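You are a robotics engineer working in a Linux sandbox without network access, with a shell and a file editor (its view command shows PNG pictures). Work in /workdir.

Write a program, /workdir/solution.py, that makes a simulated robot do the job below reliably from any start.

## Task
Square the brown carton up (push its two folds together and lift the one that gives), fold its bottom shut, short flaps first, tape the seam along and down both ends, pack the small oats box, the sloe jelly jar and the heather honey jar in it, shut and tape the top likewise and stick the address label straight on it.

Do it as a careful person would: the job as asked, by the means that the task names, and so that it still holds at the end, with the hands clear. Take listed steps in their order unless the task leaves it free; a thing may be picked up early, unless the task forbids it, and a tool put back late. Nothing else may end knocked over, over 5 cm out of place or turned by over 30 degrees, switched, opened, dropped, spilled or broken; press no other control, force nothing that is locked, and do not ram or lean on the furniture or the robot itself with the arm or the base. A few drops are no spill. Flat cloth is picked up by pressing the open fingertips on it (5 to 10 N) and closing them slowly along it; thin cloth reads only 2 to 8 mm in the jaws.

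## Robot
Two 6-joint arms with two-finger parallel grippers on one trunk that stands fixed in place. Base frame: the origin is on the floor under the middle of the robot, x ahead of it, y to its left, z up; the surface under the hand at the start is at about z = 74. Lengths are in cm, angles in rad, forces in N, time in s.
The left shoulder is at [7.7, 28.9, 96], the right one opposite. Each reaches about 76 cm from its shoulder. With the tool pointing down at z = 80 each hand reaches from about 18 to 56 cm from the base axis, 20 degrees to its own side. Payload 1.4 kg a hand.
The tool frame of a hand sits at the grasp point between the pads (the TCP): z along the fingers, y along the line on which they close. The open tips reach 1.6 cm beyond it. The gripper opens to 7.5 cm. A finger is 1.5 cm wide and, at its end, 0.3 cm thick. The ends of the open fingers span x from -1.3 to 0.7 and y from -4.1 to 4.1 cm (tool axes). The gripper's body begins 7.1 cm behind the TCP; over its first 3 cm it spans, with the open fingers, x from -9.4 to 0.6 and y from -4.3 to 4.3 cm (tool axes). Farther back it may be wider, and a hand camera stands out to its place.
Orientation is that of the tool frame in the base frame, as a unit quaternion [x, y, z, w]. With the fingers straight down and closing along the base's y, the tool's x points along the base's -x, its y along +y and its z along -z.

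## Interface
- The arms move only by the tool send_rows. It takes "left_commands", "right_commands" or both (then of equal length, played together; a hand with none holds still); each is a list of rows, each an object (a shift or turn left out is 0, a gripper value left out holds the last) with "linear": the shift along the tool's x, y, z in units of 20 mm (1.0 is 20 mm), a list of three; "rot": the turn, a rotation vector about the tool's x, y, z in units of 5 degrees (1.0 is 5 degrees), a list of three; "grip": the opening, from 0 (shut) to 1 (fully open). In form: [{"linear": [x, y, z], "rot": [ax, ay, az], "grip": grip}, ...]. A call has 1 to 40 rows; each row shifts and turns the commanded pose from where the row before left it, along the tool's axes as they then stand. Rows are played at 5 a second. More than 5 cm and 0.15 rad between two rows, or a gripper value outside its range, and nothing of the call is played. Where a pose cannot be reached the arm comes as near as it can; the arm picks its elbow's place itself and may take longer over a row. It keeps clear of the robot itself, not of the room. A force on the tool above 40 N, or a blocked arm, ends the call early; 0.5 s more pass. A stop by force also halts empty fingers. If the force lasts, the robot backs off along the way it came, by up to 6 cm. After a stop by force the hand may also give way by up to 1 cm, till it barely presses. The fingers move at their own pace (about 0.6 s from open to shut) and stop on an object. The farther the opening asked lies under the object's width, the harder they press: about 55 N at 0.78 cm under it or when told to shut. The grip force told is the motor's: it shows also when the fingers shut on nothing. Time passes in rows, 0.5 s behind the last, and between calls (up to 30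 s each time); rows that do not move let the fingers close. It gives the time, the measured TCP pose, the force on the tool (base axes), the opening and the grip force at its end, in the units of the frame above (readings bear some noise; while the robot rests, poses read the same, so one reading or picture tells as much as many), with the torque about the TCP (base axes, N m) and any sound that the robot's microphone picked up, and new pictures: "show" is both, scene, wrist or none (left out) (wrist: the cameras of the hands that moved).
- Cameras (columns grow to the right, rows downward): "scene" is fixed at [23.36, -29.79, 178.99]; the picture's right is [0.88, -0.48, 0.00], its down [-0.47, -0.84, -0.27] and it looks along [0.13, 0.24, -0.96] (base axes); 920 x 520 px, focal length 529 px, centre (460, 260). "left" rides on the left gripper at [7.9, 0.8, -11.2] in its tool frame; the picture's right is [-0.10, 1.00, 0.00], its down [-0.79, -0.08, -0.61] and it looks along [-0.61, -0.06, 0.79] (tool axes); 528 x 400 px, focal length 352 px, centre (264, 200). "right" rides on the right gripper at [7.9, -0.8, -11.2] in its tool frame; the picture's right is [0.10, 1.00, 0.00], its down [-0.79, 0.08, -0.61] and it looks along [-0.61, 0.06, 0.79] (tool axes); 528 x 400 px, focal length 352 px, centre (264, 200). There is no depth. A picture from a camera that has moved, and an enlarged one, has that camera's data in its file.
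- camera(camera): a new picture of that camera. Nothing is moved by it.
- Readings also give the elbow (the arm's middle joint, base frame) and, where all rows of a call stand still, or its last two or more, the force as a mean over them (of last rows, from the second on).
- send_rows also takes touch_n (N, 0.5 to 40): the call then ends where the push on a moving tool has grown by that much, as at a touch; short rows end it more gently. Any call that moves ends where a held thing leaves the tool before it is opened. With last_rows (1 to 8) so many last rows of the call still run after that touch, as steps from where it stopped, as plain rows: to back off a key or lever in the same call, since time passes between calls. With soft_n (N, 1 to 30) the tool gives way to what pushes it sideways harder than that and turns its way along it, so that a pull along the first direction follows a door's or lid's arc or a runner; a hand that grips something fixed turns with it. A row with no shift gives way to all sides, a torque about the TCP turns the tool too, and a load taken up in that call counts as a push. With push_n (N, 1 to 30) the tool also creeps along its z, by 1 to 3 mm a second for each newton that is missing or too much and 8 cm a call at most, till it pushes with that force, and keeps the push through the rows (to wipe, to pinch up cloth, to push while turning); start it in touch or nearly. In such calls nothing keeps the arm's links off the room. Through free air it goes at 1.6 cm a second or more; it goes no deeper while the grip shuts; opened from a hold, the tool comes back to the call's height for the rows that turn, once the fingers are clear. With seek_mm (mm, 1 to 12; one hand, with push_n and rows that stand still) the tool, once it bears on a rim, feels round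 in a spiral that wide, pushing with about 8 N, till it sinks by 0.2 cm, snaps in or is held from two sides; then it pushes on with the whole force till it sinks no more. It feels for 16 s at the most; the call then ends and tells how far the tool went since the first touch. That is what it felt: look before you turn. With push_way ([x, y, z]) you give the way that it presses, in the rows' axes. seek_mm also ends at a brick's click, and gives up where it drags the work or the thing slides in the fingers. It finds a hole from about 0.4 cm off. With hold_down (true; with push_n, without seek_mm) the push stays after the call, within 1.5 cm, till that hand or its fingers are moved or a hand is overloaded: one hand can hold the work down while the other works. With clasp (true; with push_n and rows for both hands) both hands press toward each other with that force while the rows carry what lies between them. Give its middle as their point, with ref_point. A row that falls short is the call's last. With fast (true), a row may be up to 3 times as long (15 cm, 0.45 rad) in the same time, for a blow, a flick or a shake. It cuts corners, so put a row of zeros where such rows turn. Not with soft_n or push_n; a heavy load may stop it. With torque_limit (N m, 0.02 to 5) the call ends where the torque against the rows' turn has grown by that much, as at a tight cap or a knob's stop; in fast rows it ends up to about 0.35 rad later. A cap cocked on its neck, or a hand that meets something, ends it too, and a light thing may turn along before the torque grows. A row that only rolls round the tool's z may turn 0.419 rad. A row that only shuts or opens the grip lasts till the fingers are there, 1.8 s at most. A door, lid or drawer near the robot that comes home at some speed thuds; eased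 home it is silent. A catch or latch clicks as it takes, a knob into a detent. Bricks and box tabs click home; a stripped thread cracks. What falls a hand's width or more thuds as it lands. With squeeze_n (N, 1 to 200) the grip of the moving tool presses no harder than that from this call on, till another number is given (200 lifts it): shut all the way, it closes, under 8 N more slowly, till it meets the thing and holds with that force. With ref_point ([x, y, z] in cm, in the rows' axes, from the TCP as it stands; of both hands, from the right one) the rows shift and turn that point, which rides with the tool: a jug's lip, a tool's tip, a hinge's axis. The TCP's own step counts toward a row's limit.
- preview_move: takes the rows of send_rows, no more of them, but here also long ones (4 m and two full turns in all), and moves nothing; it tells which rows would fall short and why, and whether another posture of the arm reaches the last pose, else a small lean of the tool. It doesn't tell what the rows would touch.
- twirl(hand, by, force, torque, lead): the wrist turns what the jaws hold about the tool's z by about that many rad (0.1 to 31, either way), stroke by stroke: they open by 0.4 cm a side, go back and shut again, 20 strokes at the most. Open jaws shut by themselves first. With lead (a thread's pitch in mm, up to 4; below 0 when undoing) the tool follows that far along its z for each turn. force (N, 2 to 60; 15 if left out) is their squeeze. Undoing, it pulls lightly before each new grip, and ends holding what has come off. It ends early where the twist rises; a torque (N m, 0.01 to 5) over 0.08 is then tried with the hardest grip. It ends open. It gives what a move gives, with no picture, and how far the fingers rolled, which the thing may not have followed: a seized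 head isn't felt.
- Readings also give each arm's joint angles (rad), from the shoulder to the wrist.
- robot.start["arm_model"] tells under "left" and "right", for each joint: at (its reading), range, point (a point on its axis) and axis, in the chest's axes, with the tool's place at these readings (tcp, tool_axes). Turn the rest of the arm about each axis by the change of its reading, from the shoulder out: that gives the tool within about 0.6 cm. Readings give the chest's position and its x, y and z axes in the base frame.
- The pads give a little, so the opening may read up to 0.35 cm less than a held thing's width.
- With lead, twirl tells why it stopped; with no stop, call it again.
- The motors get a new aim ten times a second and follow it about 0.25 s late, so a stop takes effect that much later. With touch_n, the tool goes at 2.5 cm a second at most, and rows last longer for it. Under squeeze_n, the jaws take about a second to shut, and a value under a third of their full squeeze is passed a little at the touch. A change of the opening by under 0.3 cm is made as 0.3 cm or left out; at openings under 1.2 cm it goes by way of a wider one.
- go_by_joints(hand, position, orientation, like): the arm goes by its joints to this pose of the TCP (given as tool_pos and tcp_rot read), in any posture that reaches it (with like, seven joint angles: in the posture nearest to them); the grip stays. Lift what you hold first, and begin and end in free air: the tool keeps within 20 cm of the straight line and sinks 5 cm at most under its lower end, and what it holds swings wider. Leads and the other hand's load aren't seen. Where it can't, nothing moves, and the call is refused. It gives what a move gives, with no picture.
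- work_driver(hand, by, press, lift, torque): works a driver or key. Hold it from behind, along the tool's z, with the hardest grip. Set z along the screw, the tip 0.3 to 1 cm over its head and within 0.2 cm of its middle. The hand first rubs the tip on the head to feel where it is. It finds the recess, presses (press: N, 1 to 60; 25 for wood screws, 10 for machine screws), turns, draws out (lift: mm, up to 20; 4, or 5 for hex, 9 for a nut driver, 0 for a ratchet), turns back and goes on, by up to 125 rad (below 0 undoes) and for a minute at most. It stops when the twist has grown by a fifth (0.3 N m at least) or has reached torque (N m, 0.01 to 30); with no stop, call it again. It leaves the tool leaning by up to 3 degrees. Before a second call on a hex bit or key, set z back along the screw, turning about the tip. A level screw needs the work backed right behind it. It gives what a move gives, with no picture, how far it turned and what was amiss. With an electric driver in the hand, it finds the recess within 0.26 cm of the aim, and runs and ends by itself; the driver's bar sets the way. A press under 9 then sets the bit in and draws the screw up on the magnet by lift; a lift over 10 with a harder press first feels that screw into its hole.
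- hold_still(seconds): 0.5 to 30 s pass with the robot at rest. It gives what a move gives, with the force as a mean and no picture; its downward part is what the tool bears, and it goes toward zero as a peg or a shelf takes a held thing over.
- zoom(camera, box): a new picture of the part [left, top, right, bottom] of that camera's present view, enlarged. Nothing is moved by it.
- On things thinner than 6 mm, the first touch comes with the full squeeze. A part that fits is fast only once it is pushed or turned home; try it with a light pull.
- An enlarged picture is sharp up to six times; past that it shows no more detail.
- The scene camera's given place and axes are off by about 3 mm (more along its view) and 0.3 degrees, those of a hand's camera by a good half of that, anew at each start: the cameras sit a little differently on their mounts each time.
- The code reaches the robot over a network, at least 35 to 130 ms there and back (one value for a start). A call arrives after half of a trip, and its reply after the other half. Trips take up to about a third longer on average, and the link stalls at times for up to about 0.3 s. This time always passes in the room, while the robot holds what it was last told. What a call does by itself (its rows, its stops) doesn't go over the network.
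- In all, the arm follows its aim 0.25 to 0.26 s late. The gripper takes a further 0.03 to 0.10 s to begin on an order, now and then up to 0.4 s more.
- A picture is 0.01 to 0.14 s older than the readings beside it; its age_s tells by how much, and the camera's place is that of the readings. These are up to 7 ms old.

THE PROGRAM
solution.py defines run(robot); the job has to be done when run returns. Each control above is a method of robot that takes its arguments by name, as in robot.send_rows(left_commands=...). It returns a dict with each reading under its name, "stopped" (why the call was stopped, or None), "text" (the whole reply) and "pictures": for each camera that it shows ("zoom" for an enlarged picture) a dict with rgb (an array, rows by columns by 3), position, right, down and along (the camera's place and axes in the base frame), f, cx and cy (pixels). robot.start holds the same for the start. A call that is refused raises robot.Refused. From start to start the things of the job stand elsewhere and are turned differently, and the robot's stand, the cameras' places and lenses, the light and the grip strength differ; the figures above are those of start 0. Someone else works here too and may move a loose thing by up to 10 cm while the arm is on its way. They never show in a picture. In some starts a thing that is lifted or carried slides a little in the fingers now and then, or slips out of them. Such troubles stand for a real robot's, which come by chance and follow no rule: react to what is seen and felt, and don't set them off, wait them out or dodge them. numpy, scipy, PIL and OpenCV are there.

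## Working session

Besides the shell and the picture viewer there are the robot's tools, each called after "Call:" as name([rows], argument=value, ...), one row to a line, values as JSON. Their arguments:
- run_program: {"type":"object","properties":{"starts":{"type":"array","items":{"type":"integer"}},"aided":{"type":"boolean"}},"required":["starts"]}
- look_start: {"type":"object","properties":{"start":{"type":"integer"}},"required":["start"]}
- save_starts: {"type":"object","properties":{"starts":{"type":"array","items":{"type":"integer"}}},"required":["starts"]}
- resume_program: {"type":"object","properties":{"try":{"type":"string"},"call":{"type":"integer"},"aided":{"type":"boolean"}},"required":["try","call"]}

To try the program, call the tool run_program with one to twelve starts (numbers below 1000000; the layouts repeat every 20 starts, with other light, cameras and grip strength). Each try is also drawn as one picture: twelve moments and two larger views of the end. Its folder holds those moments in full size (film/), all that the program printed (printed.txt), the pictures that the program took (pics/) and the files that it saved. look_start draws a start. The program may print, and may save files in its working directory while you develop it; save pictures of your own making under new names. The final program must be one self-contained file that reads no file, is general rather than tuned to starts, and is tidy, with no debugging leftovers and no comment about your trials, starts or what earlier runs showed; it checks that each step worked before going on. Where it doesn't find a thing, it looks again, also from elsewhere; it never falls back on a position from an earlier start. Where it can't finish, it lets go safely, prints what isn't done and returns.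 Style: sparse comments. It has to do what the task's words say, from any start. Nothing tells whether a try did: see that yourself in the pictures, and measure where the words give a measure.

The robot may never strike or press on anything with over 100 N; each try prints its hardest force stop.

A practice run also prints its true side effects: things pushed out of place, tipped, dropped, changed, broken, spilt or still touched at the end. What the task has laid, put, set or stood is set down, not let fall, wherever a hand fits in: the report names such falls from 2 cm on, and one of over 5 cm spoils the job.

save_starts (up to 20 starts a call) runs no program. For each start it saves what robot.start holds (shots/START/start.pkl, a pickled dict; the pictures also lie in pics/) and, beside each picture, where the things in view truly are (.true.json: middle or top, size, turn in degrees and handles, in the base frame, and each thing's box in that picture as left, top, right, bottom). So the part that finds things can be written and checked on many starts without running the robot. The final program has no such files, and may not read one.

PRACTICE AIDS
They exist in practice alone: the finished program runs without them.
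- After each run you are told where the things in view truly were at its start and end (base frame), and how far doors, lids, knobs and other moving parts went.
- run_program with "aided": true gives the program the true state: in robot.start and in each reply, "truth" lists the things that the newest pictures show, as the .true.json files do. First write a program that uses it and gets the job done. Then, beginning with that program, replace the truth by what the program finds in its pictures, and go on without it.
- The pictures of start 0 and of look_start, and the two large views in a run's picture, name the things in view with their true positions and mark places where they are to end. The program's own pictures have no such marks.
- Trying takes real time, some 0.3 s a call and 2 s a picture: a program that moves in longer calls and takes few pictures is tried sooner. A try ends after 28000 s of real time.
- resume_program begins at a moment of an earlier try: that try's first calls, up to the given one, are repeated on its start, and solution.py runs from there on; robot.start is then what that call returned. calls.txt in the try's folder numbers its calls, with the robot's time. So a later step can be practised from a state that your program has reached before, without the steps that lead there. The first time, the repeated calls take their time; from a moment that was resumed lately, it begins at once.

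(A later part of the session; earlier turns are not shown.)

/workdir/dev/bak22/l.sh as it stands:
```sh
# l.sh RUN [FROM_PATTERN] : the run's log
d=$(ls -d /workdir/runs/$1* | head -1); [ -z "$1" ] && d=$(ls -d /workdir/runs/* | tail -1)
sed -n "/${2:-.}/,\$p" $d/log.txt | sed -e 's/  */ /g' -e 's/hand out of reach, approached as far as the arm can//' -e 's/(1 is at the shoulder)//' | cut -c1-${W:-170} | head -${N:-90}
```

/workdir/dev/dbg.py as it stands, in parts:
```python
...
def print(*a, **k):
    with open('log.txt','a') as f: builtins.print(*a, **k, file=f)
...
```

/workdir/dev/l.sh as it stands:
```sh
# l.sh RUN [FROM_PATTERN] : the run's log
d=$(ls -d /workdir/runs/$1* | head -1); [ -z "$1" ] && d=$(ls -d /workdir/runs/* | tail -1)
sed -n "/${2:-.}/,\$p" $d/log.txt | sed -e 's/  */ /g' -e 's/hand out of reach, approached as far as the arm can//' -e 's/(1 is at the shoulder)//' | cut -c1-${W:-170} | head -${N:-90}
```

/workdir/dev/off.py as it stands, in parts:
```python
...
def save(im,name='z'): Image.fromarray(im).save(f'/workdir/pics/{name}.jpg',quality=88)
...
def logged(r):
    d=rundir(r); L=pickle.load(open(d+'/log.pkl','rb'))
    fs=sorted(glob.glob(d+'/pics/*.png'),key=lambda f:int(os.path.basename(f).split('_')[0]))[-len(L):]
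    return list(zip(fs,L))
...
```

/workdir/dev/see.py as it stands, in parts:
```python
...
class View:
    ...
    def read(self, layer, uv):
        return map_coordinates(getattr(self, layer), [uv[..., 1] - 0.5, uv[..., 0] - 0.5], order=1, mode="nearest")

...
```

```bash
cd /workdir/dev; cat s_flaps.py; cat s_tape.py
```

```text
# ---------------------------------------------------------------- folding an end shut

CREASE = {"left": 34, "right": 34, "front": 54, "back": 54}
LONG_FLAPS = "front", "back"
HOLD = 19
ACROSS = {"left": "right", "right": "left", "front": "back", "back": "front"}


def touching(p, R, push):
    """Tool pose whose shut fingertips just meet a surface at p, pushing along `push`."""
    k = R.T @ unit(push)
    return tip(p, R, vec(-0.3 + 0.9 * np.clip(3 * k[0], -1, 1), 0.3 * np.clip(3 * k[1], -1, 1), 1.6))


def leaning(carton, hand, tilt):
    """Fingers down, camera toward the robot, and the hand leant to its own side."""
    return axes(-Z + math.tan(rad(tilt)) * SIDE[hand] * carton.a, x=-carton.b)


def on_flap(carton, name, along, r, angle, off=0.0):
    """A place on the flap's outer face and the way to push there."""
    middle, way, inward, _ = carton.wall(name)
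    f = rad(angle)
    push = inward * math.cos(f) - carton.u * math.sin(f)
    return middle + HINGE[name] * carton.u + along * way + r * (carton.u * math.cos(f) + inward * math.sin(f)) - (BOARD + off) * push, push


def raking(carton, hand, last, blocks, other=None):
    """The start, and the poses, ways to push and forces, of fingertips that fold a short flap in to this angle."""
    inward, name, variants = carton.wall(hand)[2], hand + " flap", []
    arc = (42, 6.2), (62, 5.9), (80, 5.5), (100, 5.1), (min(last, 128), 4.7), (last, 4.4)
    flaps = [block(*carton.but(**{hand: rad(a)}).panels()[name]) for a, _ in arc]
    for tilt, lean, roll in itertools.product((-2, 6, 14, 22), (-8, 0, 8, 18), (-60, -30, 0, 30, 60)):
        R = turn(carton.a, rad(lean)) @ leaning(carton, hand, tilt) @ turn(Z, rad(roll))
        way = [touching(p, turn(np.cross(Z, inward), rad(max(0, a - 135) / 3)) @ R, push) for a, r in arc for p, push in [on_flap(carton, hand, -4.5, r, a)]]
        cramped = max(0, -min(clearance(balls(hand, way[k])[TIPS:], [flaps[k]]) for k in (0, 2, 5)))
        start = touching(on_flap(carton, hand, -4.5, 4.8, 0, 2.0)[0], R, inward)
        variants.append((cramped + abs(tilt - 6) / 80 + abs(lean) / 80 + abs(roll) / 100, way + [start]))
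    room, (cost, (*way, start)) = pick(hand, variants, blocks + carton.blocks(name), other=other)
    print('   rake', hand, round(room, 1), round(cost, 1))  #D
    while clearance(balls(hand, start)[:-LINKS], [block(*carton.panels()[name])]) < 1.5:
        start = pose(-0.5 * inward) @ start
    return start, [(T, on_flap(carton, hand, 0, r, max(30, a - 12))[1], CREASE[hand] * min(1.25, 0.6 + a / 200) / r) for T, (a, r) in zip(way, arc)]


def pinching(carton, name, along, tilt, roll, deep=3.4):
    middle, way, inward, _ = carton.wall(name)
    p = middle + (HINGE[name] + FLAP - deep) * carton.u + along * way + (6 * math.sin(carton.flaps[name]) - BOARD / 2) * inward
    return tip(p, axes(-carton.u + math.tan(rad(tilt)) * way, x=roll * way))


def shearing_hands(now, spot, blocks):
    upright = standing(now.o, azimuth(now.a), STILTS, now.angle)
    states = [upright.but(**now.flaps)] + [upright.but(blend(upright.T, spot.T, s), a) for s, a in ((0.5, max(now.angle, rad(65))), (1, rad(90)), (1, rad(120)), (1, rad(146)))]
    rooms, holds = [], {}
    for h, name, places in (("left", "front", (-8.8, -7.5, -6, -4.5, -3)), ("right", "right", (0, -2, 2))):
        variants = []
        for tilt, roll, along in itertools.product((12, 24, 36, 44), (1, -1), places):
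            way = [pinching(c, name, along, tilt, roll) for c in states]
            cramped = 2 * max(0, 0.8 - min(clearance(balls(h, way[0], w), states[0].blocks(name + " flap", name)) for w in (1, 2.2, 3.4)))
            if holds:
                cramped += max(0, 1 - between(balls("left", holds["left"][-1]), balls(h, way[-1])))
            variants.append((abs(tilt - 24) / 60 + abs(along - places[0]) / 10 + cramped, way))
        room, (cost, holds[h]) = pick(h, variants, blocks)
        rooms.append(room - cost)
    return rooms + [min(between(balls("left", A), balls("right", B)) for A, B in zip(*holds.values()))], holds


# Flap angle, distance from the crease, share of the hand's lean, force and its angle.
PLOUGH = (22, 5.8, 0, 5.5, 42), (42, 6.5, 0, 7.5, 42), (58, 6.7, 0.1, 8.5, 45), (74, 6.4, 0.4, 10, 58), (90, 5.9, 0.8, 12, 76), (91, 4.5, 1, 15, 86)
# Flap angle, the hand's lean, its opening, distance from the crease and force.
HOOK = ((30, 30, BOARD, 4.6, 0), (50, 48, BOARD, 4.6, 2), (48, 28, 2.8, 5.7, 6.5), (61, 18, 3.4, 5.7, 8.5), (74, 8, 4.0, 5.6, 10.5), (86, -3, 4.5, 5.4, 12.5),
        (91, -3, 4.5, 5.1, 19))


def astride(carton, name, along, tilt, roll, angle, lean, opening, r):
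    """Tool pose with the outer fingertip on a flap and the inner one beyond its edge."""
    _, way, inward, _ = carton.wall(name)
    up, across = (carton.u * math.cos(rad(a)) + inward * math.sin(rad(a)) for a in (lean, lean + 90))
    return tip(on_flap(carton, name, along, r, angle)[0] + opening / 2 * across, axes(math.tan(rad(tilt)) * way - up, x=roll * way))


def back_hand(carton, blocks, deep):
    variants, flap, angle = [], carton.blocks("back", "right flap"), deg(carton.flaps["back"])
    for tilt, roll, along, lean in itertools.product((-33, -22, -10, 0, 12), (1, -1), (5.7,) if deep else (3, 5), (0,) if deep else (0, 10, 20)):
        leant = lean + (0 if deep else np.clip(angle - 15, 0, 30))
        steps = (angle, leant, BOARD, 4.6), (0, 0, 4.0, -0.2) if deep else (leant, leant, BOARD, 4.6), *(step[:4] for step in HOOK)
        way = [astride(carton, "back", along + 2 * (roll > 0 and not deep), tilt, roll, *step) for step in steps]
        cramped = deep * max(0, -clearance(balls("right", way[1], 4.0)[2 * len(FINGER):], flap))
        variants.append((abs(tilt + 22) / 60 + lean / 25 + along / 20 + 2 * cramped, way[1:], way))
    return pick("right", variants, blocks, opening=3.0)


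def front_hand(carton, blocks, other):
    sweep = [block(*carton.but(back=rad(a)).panels()["back flap"]) for a in (25, 45, 65)]
    variants = []
    for along, tilt, (first, last), roll in itertools.product((-3, -5, -7), (33, 42), ((0, 35), (8, 35), (0, 45), (0, 25)), (0, -20)):
        at = lambda s: turn(carton.a, rad(first + s * (last - first))) @ leaning(carton, "left", tilt) @ turn(Z, -s * rad(roll))
        way = [touching(p, at(s), push) for a, r, s, *_ in PLOUGH for p, push in [on_flap(carton, "front", along, r, a)]]
        start = touching(on_flap(carton, "front", along, 5.8, min(10, deg(carton.flaps["front"])), 3.2)[0], at(0), carton.b)
        cramped = max(0, 0.8 - clearance(balls("left", way[-1]), sweep))
        variants.append((cramped + abs(along) / 15 + tilt / 60 + first / 15 + last / 100, [start] + way))
    return pick("left", variants, blocks, other=other)


def flaring_hand(carton, hand, name, along, most, blocks, other):
    """A fingertip bends the flap outward from within."""
    _, way, inward, _ = carton.wall(name)
    variants = []
    for tilt, lean, roll in itertools.product((0, 15, -15, 30, -30, 42, -42), (0, 10, -10, 22), (1, -1)):
        R = axes(math.tan(rad(tilt)) * way - math.tan(rad(lean)) * inward - Z, x=roll * way)
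        steps = []
        for angle, r, off in ((0, 5.6, 2.5), (most / 3, 5.6, 0), (2 * most / 3, 5.4, 0), (most, 5.2, 0)):
            p, push = on_flap(carton, name, along, r, angle, -BOARD - off)
            steps.append((touching(p, R, -push), -push * (0 if off else (0.45 - angle / 110) * CREASE[name] / r)))
        variants.append((abs(tilt) / 60 + abs(lean) / 40, [T for T, _ in steps] + [backed(steps[0][0], 0, 3)], steps))
    return pick(hand, variants, blocks + carton.blocks(name + " flap", name), other=other)


class Folder(Opener):
    def flare(self):
        """Bends the short flaps outward, to make room for the hand."""
        ways = {h: flaring_hand(self.carton, h, h, -2.5, -55, self.around(), None)[1][2] for h in SIDE}
        self.approach(**{h: ease(h, backed(way[0][0], 0, 4)) for h, way in ways.items()}, grips=SHUT)
        self.move(**{h: [pushing(h, T, force) for T, force in way] for h, way in ways.items()}, speed=8)
        self.move(**{h: [way[1][0], ease(h, backed(way[0][0], 0, 4))] for h, way in ways.items()}, speed=10)

    def spread(self):
        """Bends the long flaps outward, or the short ones would catch on them."""
        carton = self.carton
        other = balls("left", pinching(carton, "front", -8, -20, 1), 4.5) + vec(0, 0, 0, 1)
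        room, (_, _, way) = max((flaring_hand(carton, "right", "back", along, -25, self.around(), other) for along in (5, 7.5)), key=lambda plan: plan[0] - plan[1][0])
        print('   spread', round(room, 1))  #D
        self.pinch("left", "front", np.vstack([balls("right", T) for T, _ in way]) + vec(0, 0, 0, 1))
        held = self.at("left")
        hinge = carton.wall("front")[0] + HINGE["front"] * carton.u
        bent = lambda angle: ease("left", pose(hinge, turn(carton.a, rad(angle))) @ pose(-hinge) @ held)
        self.travel(right=ease("right", backed(way[0][0], 0, 4)), grips={"right": 0})
        self.move(right=[pushing("right", T, force) for T, force in way], speed=8,
                  left=[pushing("left", bent(7 * k), -force * [1, 1, 0] - 2 * Z) for k, (_, force) in enumerate(way)])
        self.move(right=[way[1][0], ease("right", backed(way[0][0], 0, 4))], left=bent(7), speed=10)
        self.let_go("left")
        self.park()

    def shear(self, spot):
        """Both hands work the creases past square, so that the carton stays square."""
        room, holds = shearing_hands(self.carton, spot, self.around())
        print('   shear', np.round(room, 1))  #D
        self.approach(**{h: ease(h, backed(way[0], 4.5)) for h, way in holds.items()}, grips=dict.fromkeys(SIDE, 3.4))
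        self.move(**{h: way[0] for h, way in holds.items()}, speed=8)
        self.nip(*SIDE)
        up = lambda T: backed(T, 0, 0.8)
        self.move(**{h: [up(T) for T in way] for h, way in holds.items()}, speed=10)
        self.move(**{h: [up(way[3]), up(way[2]), way[2]] for h, way in holds.items()}, speed=10)
        self.carton = spot
        self.let_go("left", "right")

    def pinch(self, hand, name, other):
        """Takes hold of the front flap or of the hand's short one, clear of the balls that the other hand will sweep."""
        carton = self.carton
        way, places = (SIDE[hand], (-8, -9, -6.5, -5)) if name == "front" else (1, (-4.2,))
        variants = [(abs(tilt - 25) / 60 + abs(along - places[0]) / 8, [pinching(carton, name, way * along, way * tilt, roll)])
                    for tilt in (0, 10, 20, 32, 44) for roll in ((1, -1) if name == "front" else (-1,)) for along in places]
        room, (_, (T,)) = pick(hand, variants, self.around() + carton.blocks(name, name + " flap"), opening=4.5, other=other)
        print('   pinch', name, round(room,1))  #D
        self.approach(**{hand: ease(hand, backed(T, 4.5))}, grips={hand: 4.5})
        self.go(hand, T, speed=8)
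        self.nip(hand)

    def rake(self, most, holder=None):
        """Folds short flaps in to these angles, past level so that they stay down. Tells which of them went along.
        The holder takes the first push in line, at the flap across; after that the folded flap keeps the carton square."""
        carton, ways, swept = self.carton, {}, None
        for hand, last in most.items():
            ways[hand] = raking(carton, hand, last, self.around(), swept)
            swept = np.vstack([balls(hand, T) for T, _, _ in ways[hand][1]])
        if holder:
            self.pinch(holder, holder if carton.flaps[holder] < rad(12) else "front", swept)
            seen = self.glance(loose=1.5, bend=0.05) or carton
            if np.abs(seen.cloud() - carton.cloud()).max() > 1.2:
                carton = self.carton = carton.but(seen.T, seen.angle)
                ways = {h: raking(carton, h, last, self.around(), self.cloud(holder)) for h, last in most.items()}
        held = holder and self.at(holder)
        self.approach(**{h: ease(h, way[0]) for h, way in ways.items()}, grips=dict.fromkeys(ways, 0))
        moved = self.carton.T @ inv(carton.T)
        aside = {h: self.miss(h, moved @ way[0]) @ carton.b for h, way in ways.items()}
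        more, brace, drift = dict.fromkeys(ways, -0.6), np.zeros(3), np.zeros(3)
        goal = lambda h, k: pose(drift + aside[h] * carton.b) @ moved @ ways[h][1][k][0]
        self.move(**{h: ease(h, pose(aside[h] * carton.b) @ moved @ way[0]) for h, way in ways.items()})
        if PEEK: self.peek()  #D
        for k in range(6):
            push = {h: way[1][k][1] for h, way in ways.items()}
            for _ in range(3):
                force = {h: (way[1][k][2] + more[h]) * push[h] for h, way in ways.items()}
                aims = {h: pushing(h, goal(h, k), force[h]) for h in ways}
                if holder:
                    aims[holder] = pushing(holder, held, brace - sum(force.values()) * [1, 1, 0] - 2 * Z)
                self.move(**aims, speed=10)
                if holder:
                    drift = -self.miss(holder, held) * [1, 1, 0]
                lag = {h: self.miss(h, goal(h, k)) @ push[h] for h in ways}
                aside = {h: np.clip(0.5 * (aside[h] + self.miss(h, goal(h, k)) @ carton.b), -1, 1) for h in ways}
                print('   lag', k, *[round(v, 1) for v in (*lag.values(), *aside.values())], drift[:2].round(1))  #D
                if PEEK and _ == 0: self.peek()  #D
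                more, brace = {h: np.clip(more[h] + (1.5 if lag[h] > 0 else 0.5) * lag[h], -2, 4) for h in ways}, 0.6 * brace - drift
                if max(lag.values()) < 0.8:
                    break
            if max(lag.values()) > (1.7 if k < 3 else 2.5):
                break
        back = {h: [goal(h, i) for i in range(min(k, 4), 0, -1)] or [ways[h][0]] for h in ways}
        self.move(**{h: way + [ease(h, backed(way[-1], 0, 4))] for h, way in back.items()}, **{holder: held} if holder else {}, speed=15)
        done = [h for h in most if k == 5 and -2.8 < lag[h] < 1.5]
        self.carton = self.carton.but(**{h: rad(min(88, 0.6 * (most[h] - 11))) for h in done})
        if holder:
            self.let_go(holder)
        return done

    def fold_long(self, deep):
        """The right hand stands astride the back flap and keeps the short flap under it down;
        the left ploughs the front flap down with its sloped side and keeps it there."""
        carton, fixed = self.carton, self.around()
        room, (_, _, back) = back_hand(carton, fixed, deep)
        print('   back', round(room, 1))  #D
        room, (_, front) = front_hand(carton, fixed, np.vstack([balls("right", T, 4 if deep else 3) for T in back[1:]]))
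        print('   front', round(room, 1))  #D
        self.travel(left=ease("left", pose(-3 * carton.a - carton.b) @ front[0]), grips={"left": 0})
        self.travel(right=ease("right", backed(back[0], 4.5)), grips={"right": 4.5})
        self.go("right", back[0], speed=8)
        down = -(9 if deep else 2) * Z
        if deep:
            self.go("right", [blend(back[0], back[1], 0.4), pushing("right", back[1], down)], grip=4.0, speed=6)
        else:
            self.go("right", back[1], grip=0, rest=3, squeeze_n=25)
        self.go("left", ease("left", front[0]), speed=10)
        k, held, more, drift = 0, self.at("right"), 0.0, np.zeros(3)
        while k < len(PLOUGH):
            a, r, _, force, way = PLOUGH[k]
            push = on_flap(carton, "front", 0, r, way)[1]
            self.move(left=pushing("left", pose(drift) @ front[k + 1], (force + more) * push), speed=8,
                      right=pushing("right", back[1], down - drift - (force + more) * push * [1, 1, 0]))
            drift = -self.miss("right", held) * [1, 1, 0]
            lag, slid = np.array([push, np.cross(carton.a, push)]) @ self.miss("left", pose(drift) @ front[k + 1])
            print('   plough', a, round(lag, 1), round(slid, 1), drift[:2].round(1), round(more, 1))  #D
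            if PEEK: self.peek()  #D
            k, more = (k + 1, more) if lag < 1.5 and slid + min(0, lag) < 1.8 else (max(0, k - 1), more + 1.5)
            if more > 5:
                raise Amiss("the front flap does not go down")
        if deep:
            self.go("right", back[0], speed=8)
            self.jaws("right", 0, squeeze_n=25)
            if PEEK: self.peek(); print('      miss', self.miss('right', back[0]), self.force('right'), self.width('right'))  #D
        held, more, lag, drift = self.at("left"), 0.0, 0.0, np.zeros(3)
        for T, (a, _, opening, r, force) in zip(back[2:], HOOK):
            push, pinched = on_flap(carton, "back", 0, r, min(87, a - 8 - deg(min(0, lag) / r)))[1], opening < 1
            force *= np.clip((a - deg(carton.flaps["back"])) / (0.4 * a + 7), 0, 1)
            if not pinched and self.width("right") < 1:
                self.jaws("right", opening)
            for _ in range(3):
                self.move(left=pushing("left", front[-1], -15 * Z - drift - 0.5 * (force + more) * push * [1, 1, 0]), speed=8, spin=0.35,
                          right=pushing("right", pose(drift) @ T, min(19, force + more) * push), grips={"right": 0 if pinched else opening})
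                drift = -self.miss("left", held) * [1, 1, 0]
                lag = self.miss("right", pose(drift) @ T) @ push
                print('   hook', a, round(lag, 1), self.miss("right", pose(drift) @ T).round(1), drift[:2].round(1), round(more, 1))  #D
                if PEEK: self.peek()  #D
                if pinched or a > 80 or lag < 0.6:
                    break
                more = min(5, more + 1.5 * lag)
        if abs(self.miss("right", pose(drift) @ T) @ carton.b) > 2.2:
            raise Amiss("the back flap does not go down")
        self.carton = carton.but(**dict.fromkeys(HINGE, math.pi / 2))

    def hold_shut(self):
        """The left hand's open fingers press both long flaps down."""
        carton = self.carton
        variants = [(abs(tilt - 30) / 40, [astride(carton, "front", -6, tilt, -1, 90, 0, 5.0, 5.0)]) for tilt in (20, 30, 40)]
        room, (_, (shut,)) = pick("left", variants, self.around(), opening=5.0, other=self.cloud("right"))
        print('   hold', round(room, 1))  #D
        ridge = FLAP * max(0, *(math.cos(carton.flaps[name]) for name in LONG_FLAPS))
        self.travel(left=ease("left", backed(shut, 0, 3 + ridge)), grips={"left": 5.0 + ridge / 2})
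        self.go("left", backed(shut, 0, 0.5), speed=8)
        self.go("left", pushing("left", shut, -HOLD * Z), grip=5.0, speed=8)
        self.carton, self.pressing = carton.but(**dict.fromkeys(HINGE, math.pi / 2)), shut
        print('   held shut', self.miss('left', shut))  #D
        if PEEK: self.peek()  #D
        if abs(self.miss("left", shut) @ carton.b) > 1.7:
            raise Amiss("the long flaps are not held down")

    def stands_up(self, name):
        """Whether the latest views show card where this flap would stand out from the shut carton."""
        c = self.carton
        hull = boxes([(frame, size + 1.6) for frame, size in c.panels().values()])
        for angle in (0, 15, 30, 42):
            points, found = np.array([on_flap(c, name, along, r, angle)[0] for along in range(-9, 10, 2) for r in (4.5, 6.5)]), []
            for view in self.views:
                uv = project(view.pic, points)
                found += [*view.read("brown", uv)[view.clear(uv, (points - view.eye) @ view.pic["along"]) & (view.cast(uv, *hull)[1] < 0)]]
            print('   stands', name, angle, len(found), round(np.mean(found or [0]), 2))  #D
            if len(found) > 7 and np.mean(found) > 0.92:
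                return True
        return False

    def lift_off(self, hand):
        self.go(hand, [pushing(hand, self.at(hand), -3 * Z), ease(hand, backed(self.at(hand), 0, 4))], speed=10)


# ---------------------------------------------------------------- taping

def gun_at(p, way, slope):
    """The gun with its roller at p; its handle leans by `slope` the way that it goes."""
    u, v = -Z * math.cos(rad(slope)) - way * math.sin(rad(slope)), Z * math.sin(rad(slope)) - way * math.cos(rad(slope))
    return tip(p, np.column_stack([u, v, np.cross(u, v)]), ROLLER)


class Taper(Carrier):
    cradle = None

    def wielding(self, gun, force=0 * Z):
        hold = self.held["right"][1]
        roller = apply(inv(hold), ROLLER)
        return self.bearing("right", ease("right", gun @ hold, roller), (force, roller))

    def take_gun(self):
        self.take("right", "gun", GUN_HOLDS, GRIP)
        found = self.taken @ inv(GRIP)
        if self.cradle is None or gap(found, self.cradle)[0] > 2.5:
            self.cradle = found

    def put_gun(self):
        self.put("right", (*self.cradle[:2, 3], azimuth(self.cradle[:3, 0])))

    def roll(self, *steps, mend=0.3):
        """Takes the roller through (along, up, slope, force along, force up) steps."""
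        c = self.carton
        self.go("right", [self.wielding(gun_at(c.o + a * c.a + u * c.u + self.aside * c.b, -c.a, slope), fa * c.a + fu * c.u) for a, u, slope, fa, fu in steps], speed=4)
        roller = apply(inv(c.T) @ self.at("right") @ inv(self.held["right"][1]), ROLLER)
        self.aside = np.clip(self.aside - mend * roller[1], -1.5, 1.5)
        self.report_gun(roller)  #D
        return roller

    def stroke(self):
        """Tapes up the right end and along the seam, while the left hand holds the carton till the tape does.
        Pressed against the end, the roller runs over the corner by itself; the left hand leans against it, or the carton would tip."""
        c, top, end = self.carton, HINGE["front"] + BOARD + WHEEL, LONG + BOARD + WHEEL
        low, self.aside = top - WHEEL - (5.8 if c.o[2] > TABLE + 9 else 5.3), 0.0
        self.travel(right=ease("right", gun_at(c.o + (end + 6) * c.a + low * c.u, -c.a, -8) @ self.held["right"][1]))
        slid = self.check_hold("right")
        if slid is None or slid > 3.5:
            raise Amiss("the gun has slipped in the jaws")
        self.carton = self.glance(loose=1.0, bend=0.02) or c
        roller = self.roll((end + 2, low, -8, 0, 0), mend=0.6)
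        if math.dist(roller, (end + 2, 0, low)) > 4:
            raise Amiss("the gun is caught")
        low += np.clip(low - roller[2], 0, 0.8)
        self.go("left", pushing("left", self.pressing, 3.5 * c.a - HOLD * Z), speed=6)
        wall = self.roll((end, low, -8, -5, 0), (end, top - 2.4, -8, -5, 0.5))[0]
        for up in np.arange(top - 1.6, top + 3, 0.7):
            along, _, height = self.roll((end, up, -6, -4.2, 0.5))
            if along < wall - 1.0 and height > top - 1.5:
                break
        top = np.clip(height, top - 1.2, top + 0.4)
        self.roll((min(along, 10), top, -3, -1, -5), (4, top, 5, -1, -6))
        self.lift_off("left")
        self.park("left")
        self.roll((-8, top, 5, -0.3, -6))
        self.roll((-8, top + 4, 3, 0, 0), (-8, top + 12, 0, 0, 0))

    def taped(self):
        """Whether tape lies down the right end and along the top."""
        c, top = self.carton, HINGE["front"] + BOARD
        views, found = self.views_of(c.o + 5 * c.a, 36), []
        for normal, places in ((c.a, [(LONG + BOARD, top - d) for d in (1, 2, 3)]), (c.u, [(a, top) for a in range(-5, 10, 2)])):
            for a, u in places:
                points = c.o + a * c.a + u * c.u + np.outer((-1.2, 1.2, -5, 5), c.b)
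                steps = []
                for view in views:
                    uv, facing = project(view.pic, points), unit(view.eye - points[0]) @ normal
                    if facing > 0.18 and view.clear(uv, (points - view.eye) @ view.pic["along"]).all():
                        warm, gloss = (view.read(layer, uv) @ (0.5, 0.5, -0.5, -0.5) for layer in ("warm", "light"))
                        steps.append(abs(warm) + max(0, gloss))
                found.append(max(steps, default=np.nan))
        print('   tape', np.round(found, 1))  #D
        return np.sum(np.less(found[:3], 0.13)) < 2 and np.sum(np.less(found[3:], 0.13)) < 2


# ---------------------------------------------------------------- turning the carton

SLIGHT = 0.3


def spinning_hands(carton, spot, by, blocks):
    """Two fingertips that turn the carton from opposite walls as they take it to the spot. For a slight turn they clasp it."""
    states = [carton.but(pose(carton.o + s * (vec(*spot[:2], carton.o[2]) - carton.o), turn(Z, s * by) @ carton.T[:3, :3])) for s in np.linspace(0, 1, 7)]
    plans = []
    for walls in itertools.permutations(HINGE, 2):
        if ACROSS[walls[0]] != walls[1]:
            continue
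        rooms, ways = [], {}
        for hand, name in zip(SIDE, walls):
            variants = []
            for roll, tilt, lean in itertools.product((1, -1), (0.2, 0.45, 0.7), (0, 0.45, -0.45)):
                way = []
                for c in states:
                    middle, _, inward, half = c.wall(name)
                    along = np.cross(inward, Z)
                    p = middle + (abs(by) > SLIGHT) * math.copysign(half - 2, by) * along + 2.8 * Z - BOARD * inward
                    way.append((touching(p, axes(tilt * inward + lean * along - Z, x=roll * along), inward), inward))
                cramped = max(0, 1.2 - margin(hand, way[0][0], worked=carton.blocks()))
                variants.append((tilt + abs(lean) + cramped, [T for T, _ in way[::2]], way))
            room, (cost, _, ways[hand]) = pick(hand, variants, blocks)
            rooms.append(room - cost)
        rooms += [between(balls("left", A), balls("right", B)) - 1.5 for (A, _), (B, _) in zip(*ways.values())]
        plans.append((min(rooms), ways, states[-1]))
    return max(plans, key=lambda plan: plan[0])


def tumbled(carton, spot, s):
    """The carton part of the way through a quarter turn that takes its top away from the robot and its middle to the spot."""
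    local = apply(inv(carton.T), carton.cloud()[:, :3])
    middle = (local.min(0) + local.max(0)) / 2
    yaw = turn(Z, s * wrap(FACING - azimuth(carton.a)))
    at = (1 - s) * apply(carton.T, middle) + s * vec(*spot, 0)
    c = carton.but(tip(at, yaw @ turn(carton.a, -s * math.pi / 2) @ carton.T[:3, :3], middle))
    return c.but(pose((TABLE + BOARD / 2 - c.cloud()[:, 2].min()) * Z) @ c.T)


def clasping_hands(carton, spot, blocks):
    """Fingertips on the end walls, which hold only with their broad edge. They turn with the carton as far as they can."""
    parts = np.linspace(0, 1, 7)
    states, pivot = [tumbled(carton, spot, s) for s in parts], (0, -1.5, -1.2) if carton.u[2] > 0.5 else (0, 0, 2.4)
    plans = []
    for sweep in (90, 75, 60):
        rooms, ways = [], {}
        for hand in SIDE:
            variants = []
            for slope, first, roll in itertools.product((47, 41, 55), range(10, 86, 10), (1, -1)):
                way = []
                for c, s in zip(states, parts):
                    inward, down = SIDE[hand] * c.a, turn(c.a, rad(first - min(sweep, 90 * s))) @ -Z
                    R = axes(math.cos(rad(slope)) * inward + math.sin(rad(slope)) * down, x=roll * np.cross(inward, down))
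                    way.append(touching(apply(c.T, pivot) - (LONG + BOARD) * inward, R, inward))
                cramped = max(0, 1.6 - min(margin(hand, way[k], worked=states[k].blocks()) for k in (0, 6)))
                variants.append((abs(slope - 49) / 20 + abs(first - sweep / 2) / 150 + cramped, way, way))
            room, (cost, _, ways[hand]) = pick(hand, variants, blocks, 2.5)
            rooms.append(room - cost)
        plans.append((min(rooms) + sweep / 25, ways, states))
        print('   clasp', sweep, np.round(rooms, 1))  #D
        if min(rooms) > 1.4:
            break
    return max(plans, key=lambda plan: plan[0])[1:]


class Turner(Taper):
    def tumble(self, spot):
        ways, states = clasping_hands(self.carton, spot, self.around())
        off = lambda h, k, up=0: ease(h, pose(up * Z - 2.5 * SIDE[h] * states[k].a) @ ways[h][k])
        hold = lambda h, k, up, lift: pushing(h, ease(h, backed(ways[h][k], 0, up)), 9 * SIDE[h] * states[k].a + lift * Z)
        self.approach(**{h: off(h, 0, 2) for h in SIDE}, grips=SHUT)
        self.move(**{h: [off(h, 0), ways[h][0], hold(h, 0, 0, 0)] for h in SIDE}, speed=7)
        if PEEK: self.peek()  #D
        self.maybe = [states[-1], self.carton]
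        self.move(**{h: [hold(h, k, 1.6, 0.7) for k in range(6)] for h in SIDE}, speed=8, spin=0.4)
        if PEEK: self.peek()  #D
        self.move(**{h: hold(h, 6, -0.6, -1) for h in SIDE}, speed=5)
        if PEEK: self.peek()  #D
        self.move(**{h: [backed(ways[h][6], 0, -0.3), off(h, 6), off(h, 6, 3)] for h in SIDE}, speed=7)
        self.carton = states[-1]
        self.park()

    def spin(self, spot, by):
        """Turns the carton by this angle, or by the part of it that the hands have room for."""
        plans = []
        for part in (1, 0.75, 0.55, 0.35):
            plans.append((*spinning_hands(self.carton, spot, part * by, self.around()), 0.8 if abs(part * by) > SLIGHT else 6.0))
            if plans[-1][0] > 0.3 or abs(part * by) <= SLIGHT:
                break
        room, ways, after, squeeze = max(plans, key=lambda plan: plan[0])
        print('   spin', round(deg(by)), part, round(room, 1))  #D
        self.approach(**{h: ease(h, pose(4 * Z - 2 * way[0][1]) @ way[0][0]) for h, way in ways.items()}, grips=SHUT)
        self.move(**{h: [pose(-2 * way[0][1]) @ way[0][0]] + [pushing(h, T, squeeze * inward) for T, inward in way] for h, way in ways.items()}, speed=8)
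        self.move(**{h: [way[-1][0]] + [ease(h, pose(up * Z - 2.5 * way[-1][1]) @ way[-1][0]) for up in (0, 5)] for h, way in ways.items()}, speed=10)
        self.look(after, loose=3.0, bend=0.02)
```

```bash
cd /workdir/dev; N=70 W=150 ./l.sh 164_start204 "== open_up" | head -80
```

```text
== open_up () t122
 look#44 s [0.75] d0.13 o[ 39.4 -30.2 74.6] yaw-79 th2 err[ 0.8 -0.1] 0 th2 flaps nan 0 nan -0 / -0 0 0 0
 place 0.4 [ 38. -15.] -72 False
 drag 4 [ 0. 0. -1.] [ 38. -15.] -72
 look#47 slr [0.7] d0.13 o[ 39.4 -30.2 74.6] yaw-79 th2 err[ 0.8 -0.1] 0 th-1 flaps 0 0 0 -0 / 0 0 0 0
 [132.5] pressed | r [ 40.2 -30.3 76.5] e[0.7 0.2 0.8] r1.2 F[ 1 -1 6] w7.49
 [135.1] slid | r [ 39.6 -20.4 76.6] e[ 0.5 -0.4 1.1] r1.2 F[-1 -3 6] w7.49
 look#50 slr [0.75] d0.09 o[ 39.2 -21.4 74.6] yaw-82 th2 err[ 1. -0.2] 0 th-2 flaps 0 0 0 -0 / 0 -0 -0 0
 place 0.1 [ 38. -15.] -72 False
 drag 4 [ 0. 0. -1.] [ 38. -15.] -72
 look#53 slr [0.64] d0.08 o[ 39.3 -21.4 74.6] yaw-82 th2 err[ 1. -0.4] 0 th-2 flaps 0 0 0 nan / -1 0 0 0
 [153.8] pressed | r [ 40. -21.6 76.6] e[0.6 0.2 0.9] r1.4 F[ 1 -1 4] w7.49
 [155.9] slid | r [ 39. -22.5 76.5] e[2.6 1.9 1.6] r6.4 F[2 2 9] w7.49
 look#56 slr [0.72] d0.09 o[ 38.4 -22.2 74.6] yaw-77 th2 err[ 0.9 -0.2] 0 th-2 flaps 0 0 0 -0 / 0 -0 -0 0
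 look#59 slr [0.88] d0.11 o[ 38.4 -22.2 74.6] yaw-77 th2 err[ 1. -0.1] 0 th-0 flaps 0 0 0 -0 / -1 1 1 0
 [173.2] table | l [30.8 -1.4 75.2] e[ 0.7 -0.6 1.2] r2.1 F[-2 1 6] w0.00 | r [ 44.5 -43.7 75.7] e[0.5 0. 1. ] r1.1 F[1 0 3] w1.51
 touch 41.5 [ 44.38 -41.66 74.09] [30.7 -2.24 73.7 ]
 touch 38.6 [ 42.81 -39.01 74.33] [30.69 -2.25 73.75]
 open 1.8 [ 43.86 -37. 81. ] [30.73 -2.33 73.79]
 ! stop 180.9 stopped in row 6 (right hand): the force on the tool passed its limit at 40 N (the readings are from after the []
 AMISS stopped in row 6 (right hand): the force on the tool passed its limit at 40 N (the readings are from
== open_up () t187
 look#62 slr [0.61] d0.08 o[ 36.9 -19.9 75.7] yaw-75 th10 err[ 1.2 -0.1] 0 th-2 flaps nan 0 -0 0 / -0 -0 -0 -0
 place 1.6 [ 36.19 -12.83] -75 True
 place 1.6 [ 36.19 -12.83] -75 True
 look#65 slr [0.89] d0.09 o[ 36.9 -19.9 75.7] yaw-75 th10 err[ 0.9 -0.1] 0 th-0 flaps 1 0 -0 0 / -1 1 -0 -0
 [196.3] table | l [32. 1. 75.2] e[ 0.3 -0.6 0.9] r1.6 F[0 1 4] w0.00 | r [ 42.3 -39.8 75.7] e[-1.4 1.7 1.2] r4.2 F[-3 0 5] w1.30
 touch 39.1 [ 42.09 -37.66 74.28] [32.2 0.17 73.72]
 touch 37.0 [ 41.4 -35.53 74.32] [32.24 0.28 73.71]
 open 12.0 [ 37.9 -26.59 83.69] [33.95 -1.77 73.94]
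 look#68 slr [0.72 0.72 0.72 0.47] d0.10 o[ 36.7 -18.2 76.3] yaw-79 th15 err[ 0.8 -0.1] 0 th-1 flaps 1 0 -0 0 / 0 0 -0 0
== open_up () t210
 look#71 slr [0.73] d0.10 o[ 36.7 -18.2 76.3] yaw-79 th15 err[ 0.8 -0.1] 0 th-1 flaps 1 0 -0 0 / -0 0 -0 0
 place 0.8 [ 36.01 -11.12] -79 True
 place 0.8 [ 36.01 -11.12] -79 True
 look#74 slr [0.84] d0.10 o[ 36.7 -18.2 76.3] yaw-79 th15 err[0.8 0. ] 0 th-0 flaps 1 0 -0 0 / -0 0 -0 -0
 [217.1] table | l [32.6 2.8 75.2] e[ 0.2 -0.6 0.8] r1.2 F[0 1 4] w0.00 | r [ 40.5 -38.7 75.6] e[-1.2 1.6 1. ] r4.1 F[ 3 -2 4] w0.79
 touch 38.6 [ 40.14 -35.88 74.15] [32.83 1.99 73.72]
 touch 36.3 [ 39.15 -33.76 74.24] [32.89 2.06 73.74]
 open 11.8 [ 36.9 -25.04 83.95] [34.47 -0.49 73.87]
 look#77 slr [0.71 0.7 0.69 0.4 ] d0.11 o[ 36. -16.8 77.3] yaw-83 th23 err[ 0.8 -0.1] 0 th-3 flaps 1 0 -0 0 / 0 0 -0 0
-- ck 3 call 167 real 339
== raise_tube () t231
 look#80 slr [0.68] d0.12 o[ 36. -16.8 77.3] yaw-83 th23 err[ 0.8 -0.1] 0 th-3 flaps 1 0 -0 0 / -0 1 -0 -0
 stand room -1.3
 ! tight way 1.8 ('right', 'stand:-2.8')
 ! stop 247.2 ['rightan: row 1 (row 1: joint 4 at its end ; short by 0.8 cm and 0.017 rad)']
 ! stop 252.6 ["rightan: row 24 (row 24: the arm would meet the robot's body; short by 1.3 cm and 0.035 rad)"]
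 anchored right 0.0 None
 ! tight way 1.6 ('right', 'stand:-2.8')
 ! stop 262.0 ["rightan: row 9 (row 9: the arm would meet the robot's body; short by 1.5 cm and 0.035 rad)"]
 AMISS a way was out of reach
 anchored right 0.0 None
== raise_tube () t273
 look#83 slr [0.68] d0.10 o[ 36. -16.8 77.3] yaw-83 th23 err[ 0.9 -0. ] 0 th-2 flaps 1 0 -0 0 / -1 1 -0 -1
 stand room -1.3
 ! tight way 1.9 ('right', 'stand:-2.8')
 ! stop 290.1 ["rightan: row 24 (row 24: the arm would meet the robot's body; short by 2.6 cm and 0.052 rad)"]
 anchored right 0.1 None
 ! tight way 1.5 ('right', 'stand:-2.8')
 ! stop 300.5 ["rightan: row 9 (row 9: the arm would meet the robot's body; short by 1.3 cm and 0.035 rad)"]
 AMISS a way was out of reach
 anchored right 0.1 None
== raise_tube () t311
 look#86 slr [0.62] d0.11 o[ 36. -16.8 77.3] yaw-83 th23 err[ 0.9 -0. ] 0 th-2 flaps 1 0 -0 0 / -2 0 -0 -1
 stand room -1.3
 ! tight way 1.8 ('right', 'stand:-2.8')
 ! stop 328.7 ["rightan: row 24 (row 24: the arm would meet the robot's body; short by 2.4 cm and 0.052 rad)"]
 anchored right 0.1 None
 ! tight way 1.3 ('right', 'stand:-2.8')
```

```bash
cd /workdir/dev; N=40 W=170 ./l.sh 164_start200 "== label" | head -50; cat o3.py
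```

```text
== label () t1344
 look#340 slr [0.58] d0.09 o[ 39.3 -12.5 79.2] yaw-79 th92 err[-0.5 -0.4] 0 th0 flaps 90 90 90 90 / 90 90 90 90
 feeder room -0.9
 spin 2 1 1.8
 look#343 slr [0.61] d0.16 o[ 39.3 -12.5 79.2] yaw-79 th92 err[-0.5 -0.5] 0 th1 flaps 90 90 90 90 / 90 90 90 90
 look#346 slr [0.74] d0.17 o[ 40.1 -15.2 79.2] yaw-77 th92 err[-0.5 -0.4] 0 th0 flaps 90 90 90 90 / 90 90 90 90
 look#349 slr [0.6] d0.10 o[ 40.1 -15.3 79.2] yaw-77 th92 err[-0.5 -0.5] 0 th0 flaps 90 90 90 90 / 90 90 90 90
 feeder room 1.7
 found label k0 0.40 true[51. 15.4 81.5] yaw-59.0 tilt0 err[-0.4 -0.6] -0
 [1375.6] nipped | l [45.9 11.9 82.3] e[-0.4 0.3 -0. ] r1.3 F[0 0 0] w0.00
 label in hand [10.02 -0.2 0.23 0.01 0.59] 0.83 [0.63 0.14 0.02 0.3 0.06]
 look#355 slr [0.55] d0.14 o[ 39.4 -16.7 79.2] yaw-74 th92 err[-0.4 -0.7] 1 th0 flaps 90 90 90 90 / 90 90 90 90
 look#358 slr [0.6] d0.10 o[ 39.4 -16.8 79.2] yaw-74 th92 err[-0.5 -0.5] 0 th1 flaps 90 90 90 90 / 90 90 90 90
 label on top [-0.32 -1.82 0.4 ] 0.1
FAILED it does not lie straight on the top
exec(open('off.py').read())
r=sys.argv[1]; LG=logged(r)
ims=[np.array(Image.open(LG[int(i)-1][0]).convert('RGB')) for i in sys.argv[3:]]
ims=[im if im.shape[1]==528 else cv2.resize(im[:,116:804],(528,400),interpolation=cv2.INTER_AREA) if im.shape[1]==920 else cv2.resize(im,(528,400)) for im in ims]
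grid(ims,int(sys.argv[2]),400)
```

```bash
cd /workdir/dev; grep -h "stand room" /workdir/*/16[0-4]*/printed.txt 2>/dev/null | awk '{print $3}' | sort -n | uniq -c | tr '\n' ' '; cat l.sh; grep -h "label in hand" $(ls -d /workdir/*/16[0-4]_*/printed.txt /workdir/16[0-4]_*/printed.txt 2>/dev/null) | cut -c1-70; grep -h "label on top" $(ls -d /workdir/*/16[0-4]_*/printed.txt /workdir/16[0-4]_*/printed.txt 2>/dev/null) | cut -c1-70
```

```text
# l.sh RUN [FROM_PATTERN] : the run's log
d=$(ls -d /workdir/runs/$1* | head -1); [ -z "$1" ] && d=$(ls -d /workdir/runs/* | tail -1)
sed -n "/${2:-.}/,\$p" $d/log.txt | sed -e 's/  */ /g' -e 's/hand out of reach, approached as far as the arm can//' -e 's/(1 is at the shoulder)//' | cut -c1-${W:-170} | head -${N:-90}
```

```bash
cd /workdir/dev; python3 o3.py 164_start200 3 351 353 354 355 356 358; ls /workdir/*/164_start200/film 2>/dev/null
```

```text
00_0s.png
01_53s.png
02_99s.png
03_146s.png
04_210s.png
05_327s.png
06_459s.png
07_736s.png
08_864s.png
09_1013s.png
10_1256s.png
11_1428s.png
```

```bash
cd /workdir/runs; grep -h "stand room" 1[56]*/log.txt | awk '{print $3}' | sort -n | uniq -c | tr -s ' \n' ' '; echo; grep -H "label in hand" 16[0-4]_*/log.txt | tr -s ' ' | cut -c1-90; grep -H "label on top" 16[0-4]_*/log.txt | tr -s ' ' | cut -c1-80
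```

```text
 1 -1.8 1 -1.6 3 -1.4 3 -1.3 1 -0.8 1 -0.4 1 0.8 1 1.1 1 1.4 1 1.7 2 1.8 20 2.0 
163_start210/log.txt: label in hand [ 9.91 0.13 -0.01 0. 0.71] 0.16 [0.41 0.5 0.11 0.29 0.
163_start210/log.txt: label in hand [ 9.9 0.4 -0. 0.01 0.7 ] 0.15 [0.7 0.36 0.11 0.3 0.18]
163_start210/log.txt: label in hand [9.9 1.22 0.04 0.05 0.67] 0.22 [0.7 0.4 0.1 0.3 0.17]
163_start212/log.txt: label in hand [10.12 -0.18 0.02 0. 0.59] 0.87 [0.58 0.13 0.02 0.3 0.
164_start200/log.txt: label in hand [10.02 -0.2 0.23 0.01 0.59] 0.83 [0.63 0.14 0.02 0.3 0
164_start202/log.txt: label in hand [ 9.64 0.01 0. -0. 0.7 ] 0.94 [0.48 0.19 0.03 0.29 0.0
164_start203/log.txt: label in hand [9.9 0. 0. 0. 0.7] 0.0 [0.7 1. 0.15 0.3 0.2 ]
164_start203/log.txt: label in hand [ 9.9 0. 0. -0. 0.7] 0.0 [0.7 1. 0.15 0.3 0.2 ]
164_start203/log.txt: label in hand [9.9 0. 0. 0. 0.7] 0.0 [0.7 1. 0.15 0.3 0.2 ]
164_start205/log.txt: label in hand [10.5 1.11 0.1 -0.03 0.65] 0.94 [0.24 0.21 0.03 0.28 0
164_start208/log.txt: label in hand [10.35 0.14 0.19 0.01 0.69] 0.95 [0.26 0.12 0.02 0.3 0
164_start210/log.txt: label in hand [9.9 0. 0. 0. 0.7] 0.0 [0.7 1. 0.15 0.3 0.2 ]
164_start210/log.txt: label in hand [9.9 0.12 0.03 0. 0.67] 0.17 [0.7 0.73 0.12 0.3 0.18]
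164_start210/log.txt: label in hand [9.9 0. 0. 0. 0.7] 0.0 [0.7 1. 0.15 0.3 0.2 ]
164_start214/log.txt: label in hand [9.55 0.42 0.02 0.04 0.7 ] 0.94 [0.25 0.12 0.02 0.29 0
164_start216/log.txt: label in hand [ 9.99 -0. -0.01 0.04 0.69] 0.83 [0.6 1. 0.12 0.26 0.0
164_start216/log.txt: label in hand [ 9.86 0. -0.01 -0.03 0.7 ] 0.73 [0.66 1. 0.15 0.25 0.
164_start216/log.txt: label in hand [9.97 0.28 0.03 0.04 0.68] 0.81 [0.56 0.17 0.03 0.27 0
164_start219/log.txt: label in hand [10.42 0.1 0.01 0.01 0.7 ] 0.95 [0.26 0.13 0.02 0.3 0.
163_start212/log.txt: label on top [ 0.42 -2.64 -0. ] 0.38
164_start200/log.txt: label on top [-0.32 -1.82 0.4 ] 0.1
164_start202/log.txt: label on top [-0.05 -3.3 0.02] 0.65
164_start205/log.txt: label on top [-0.49 -2.73 0. ] 0.62
164_start208/log.txt: label on top [ 0.1 -3.01 -0.02] 0.53
164_start214/log.txt: label on top [ 0.25 -2.92 -0.02] 0.81
164_start216/log.txt: label on top [-0.24 -2.98 -0.05] 0.75
164_start219/log.txt: label on top [-0.04 -2.72 -0.04] 0.79
```

View /workdir/pics/z.jpg

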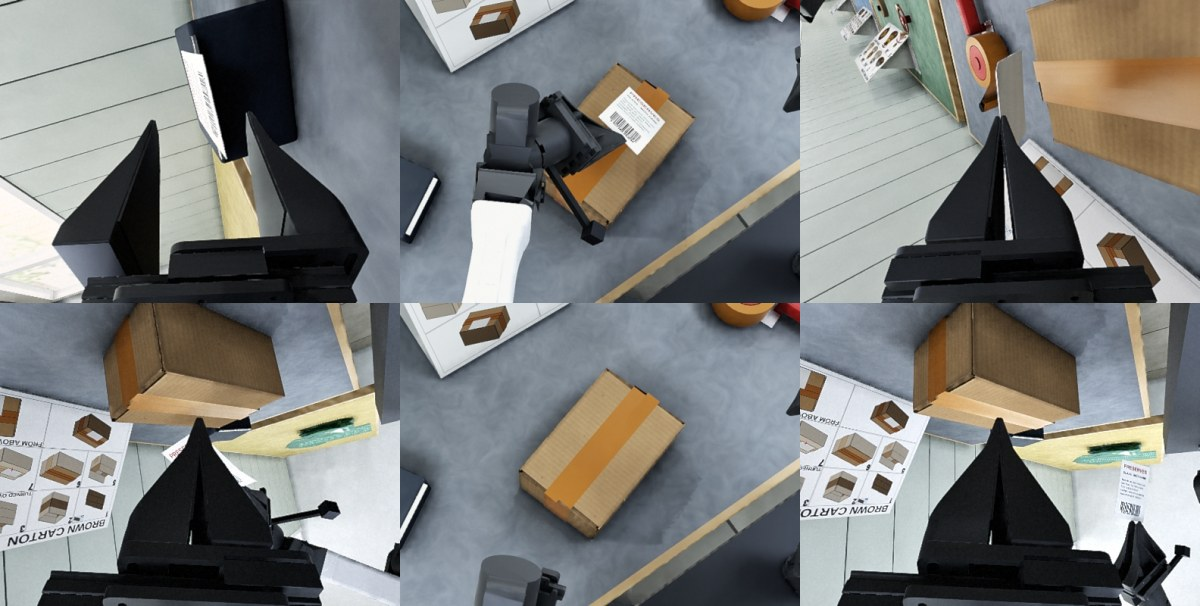

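```bash
cd /workdir/runs/164_start200; tail -32 calls.txt | cut -c1-260; ls; cd /workdir/dev; python3 - <<'E'
from PIL import Image
import glob
exec(open('off.py').read())
LG=logged('164_start200')
im=Image.open(LG[357][0]).convert('RGB').crop((380,150,528,400)).resize((592,1000),Image.LANCZOS)
f=Image.open(sorted(glob.glob('/workdir/runs/164_start200/film/*'))[-1]).convert('RGB'); print(f.size)
o=Image.new('RGB',(592+f.size[0],1000)); o.paste(im,(0,0)); o.paste(f,(592,0)); o.save('/workdir/pics/z.jpg')
E
```

```text
875 1370.7 s send_rows
876 1372.1 s send_rows
877 1372.9 s send_rows
878 1375.6 s send_rows
879 1380.1 s send_rows
880 1383.8 s send_rows
881 1384.6 s send_rows
882 1384.7 s zoom
883 1386.0 s send_rows
884 1386.8 s send_rows
885 1386.8 s zoom
886 1387.0 s camera
887 1387.0 s camera
888 1389.0 s send_rows
889 1390.2 s send_rows
890 1391.2 s send_rows
891 1392.1 s send_rows
892 1393.3 s send_rows
893 1394.8 s send_rows
894 1396.9 s send_rows
895 1400.7 s send_rows
896 1402.0 s send_rows
897 1405.4 s send_rows
898 1408.4 s send_rows
899 1409.5 s send_rows
900 1410.4 s send_rows
901 1419.0 s send_rows
902 1425.3 s send_rows
903 1428.1 s send_rows
904 1428.2 s zoom
905 1428.3 s camera
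906 1428.4 s camera
calls.txt
ck_0.pkl
ck_1.pkl
ck_10.pkl
ck_11.pkl
ck_12.pkl
ck_13.pkl
ck_14.pkl
ck_15.pkl
ck_16.pkl
ck_17.pkl
ck_18.pkl
ck_19.pkl
ck_2.pkl
ck_3.pkl
ck_4.pkl
ck_5.pkl
ck_6.pkl
ck_7.pkl
ck_8.pkl
ck_9.pkl
film
film.png
log.pkl
log.txt
pics
printed.txt
solution.py
(640, 400)
```

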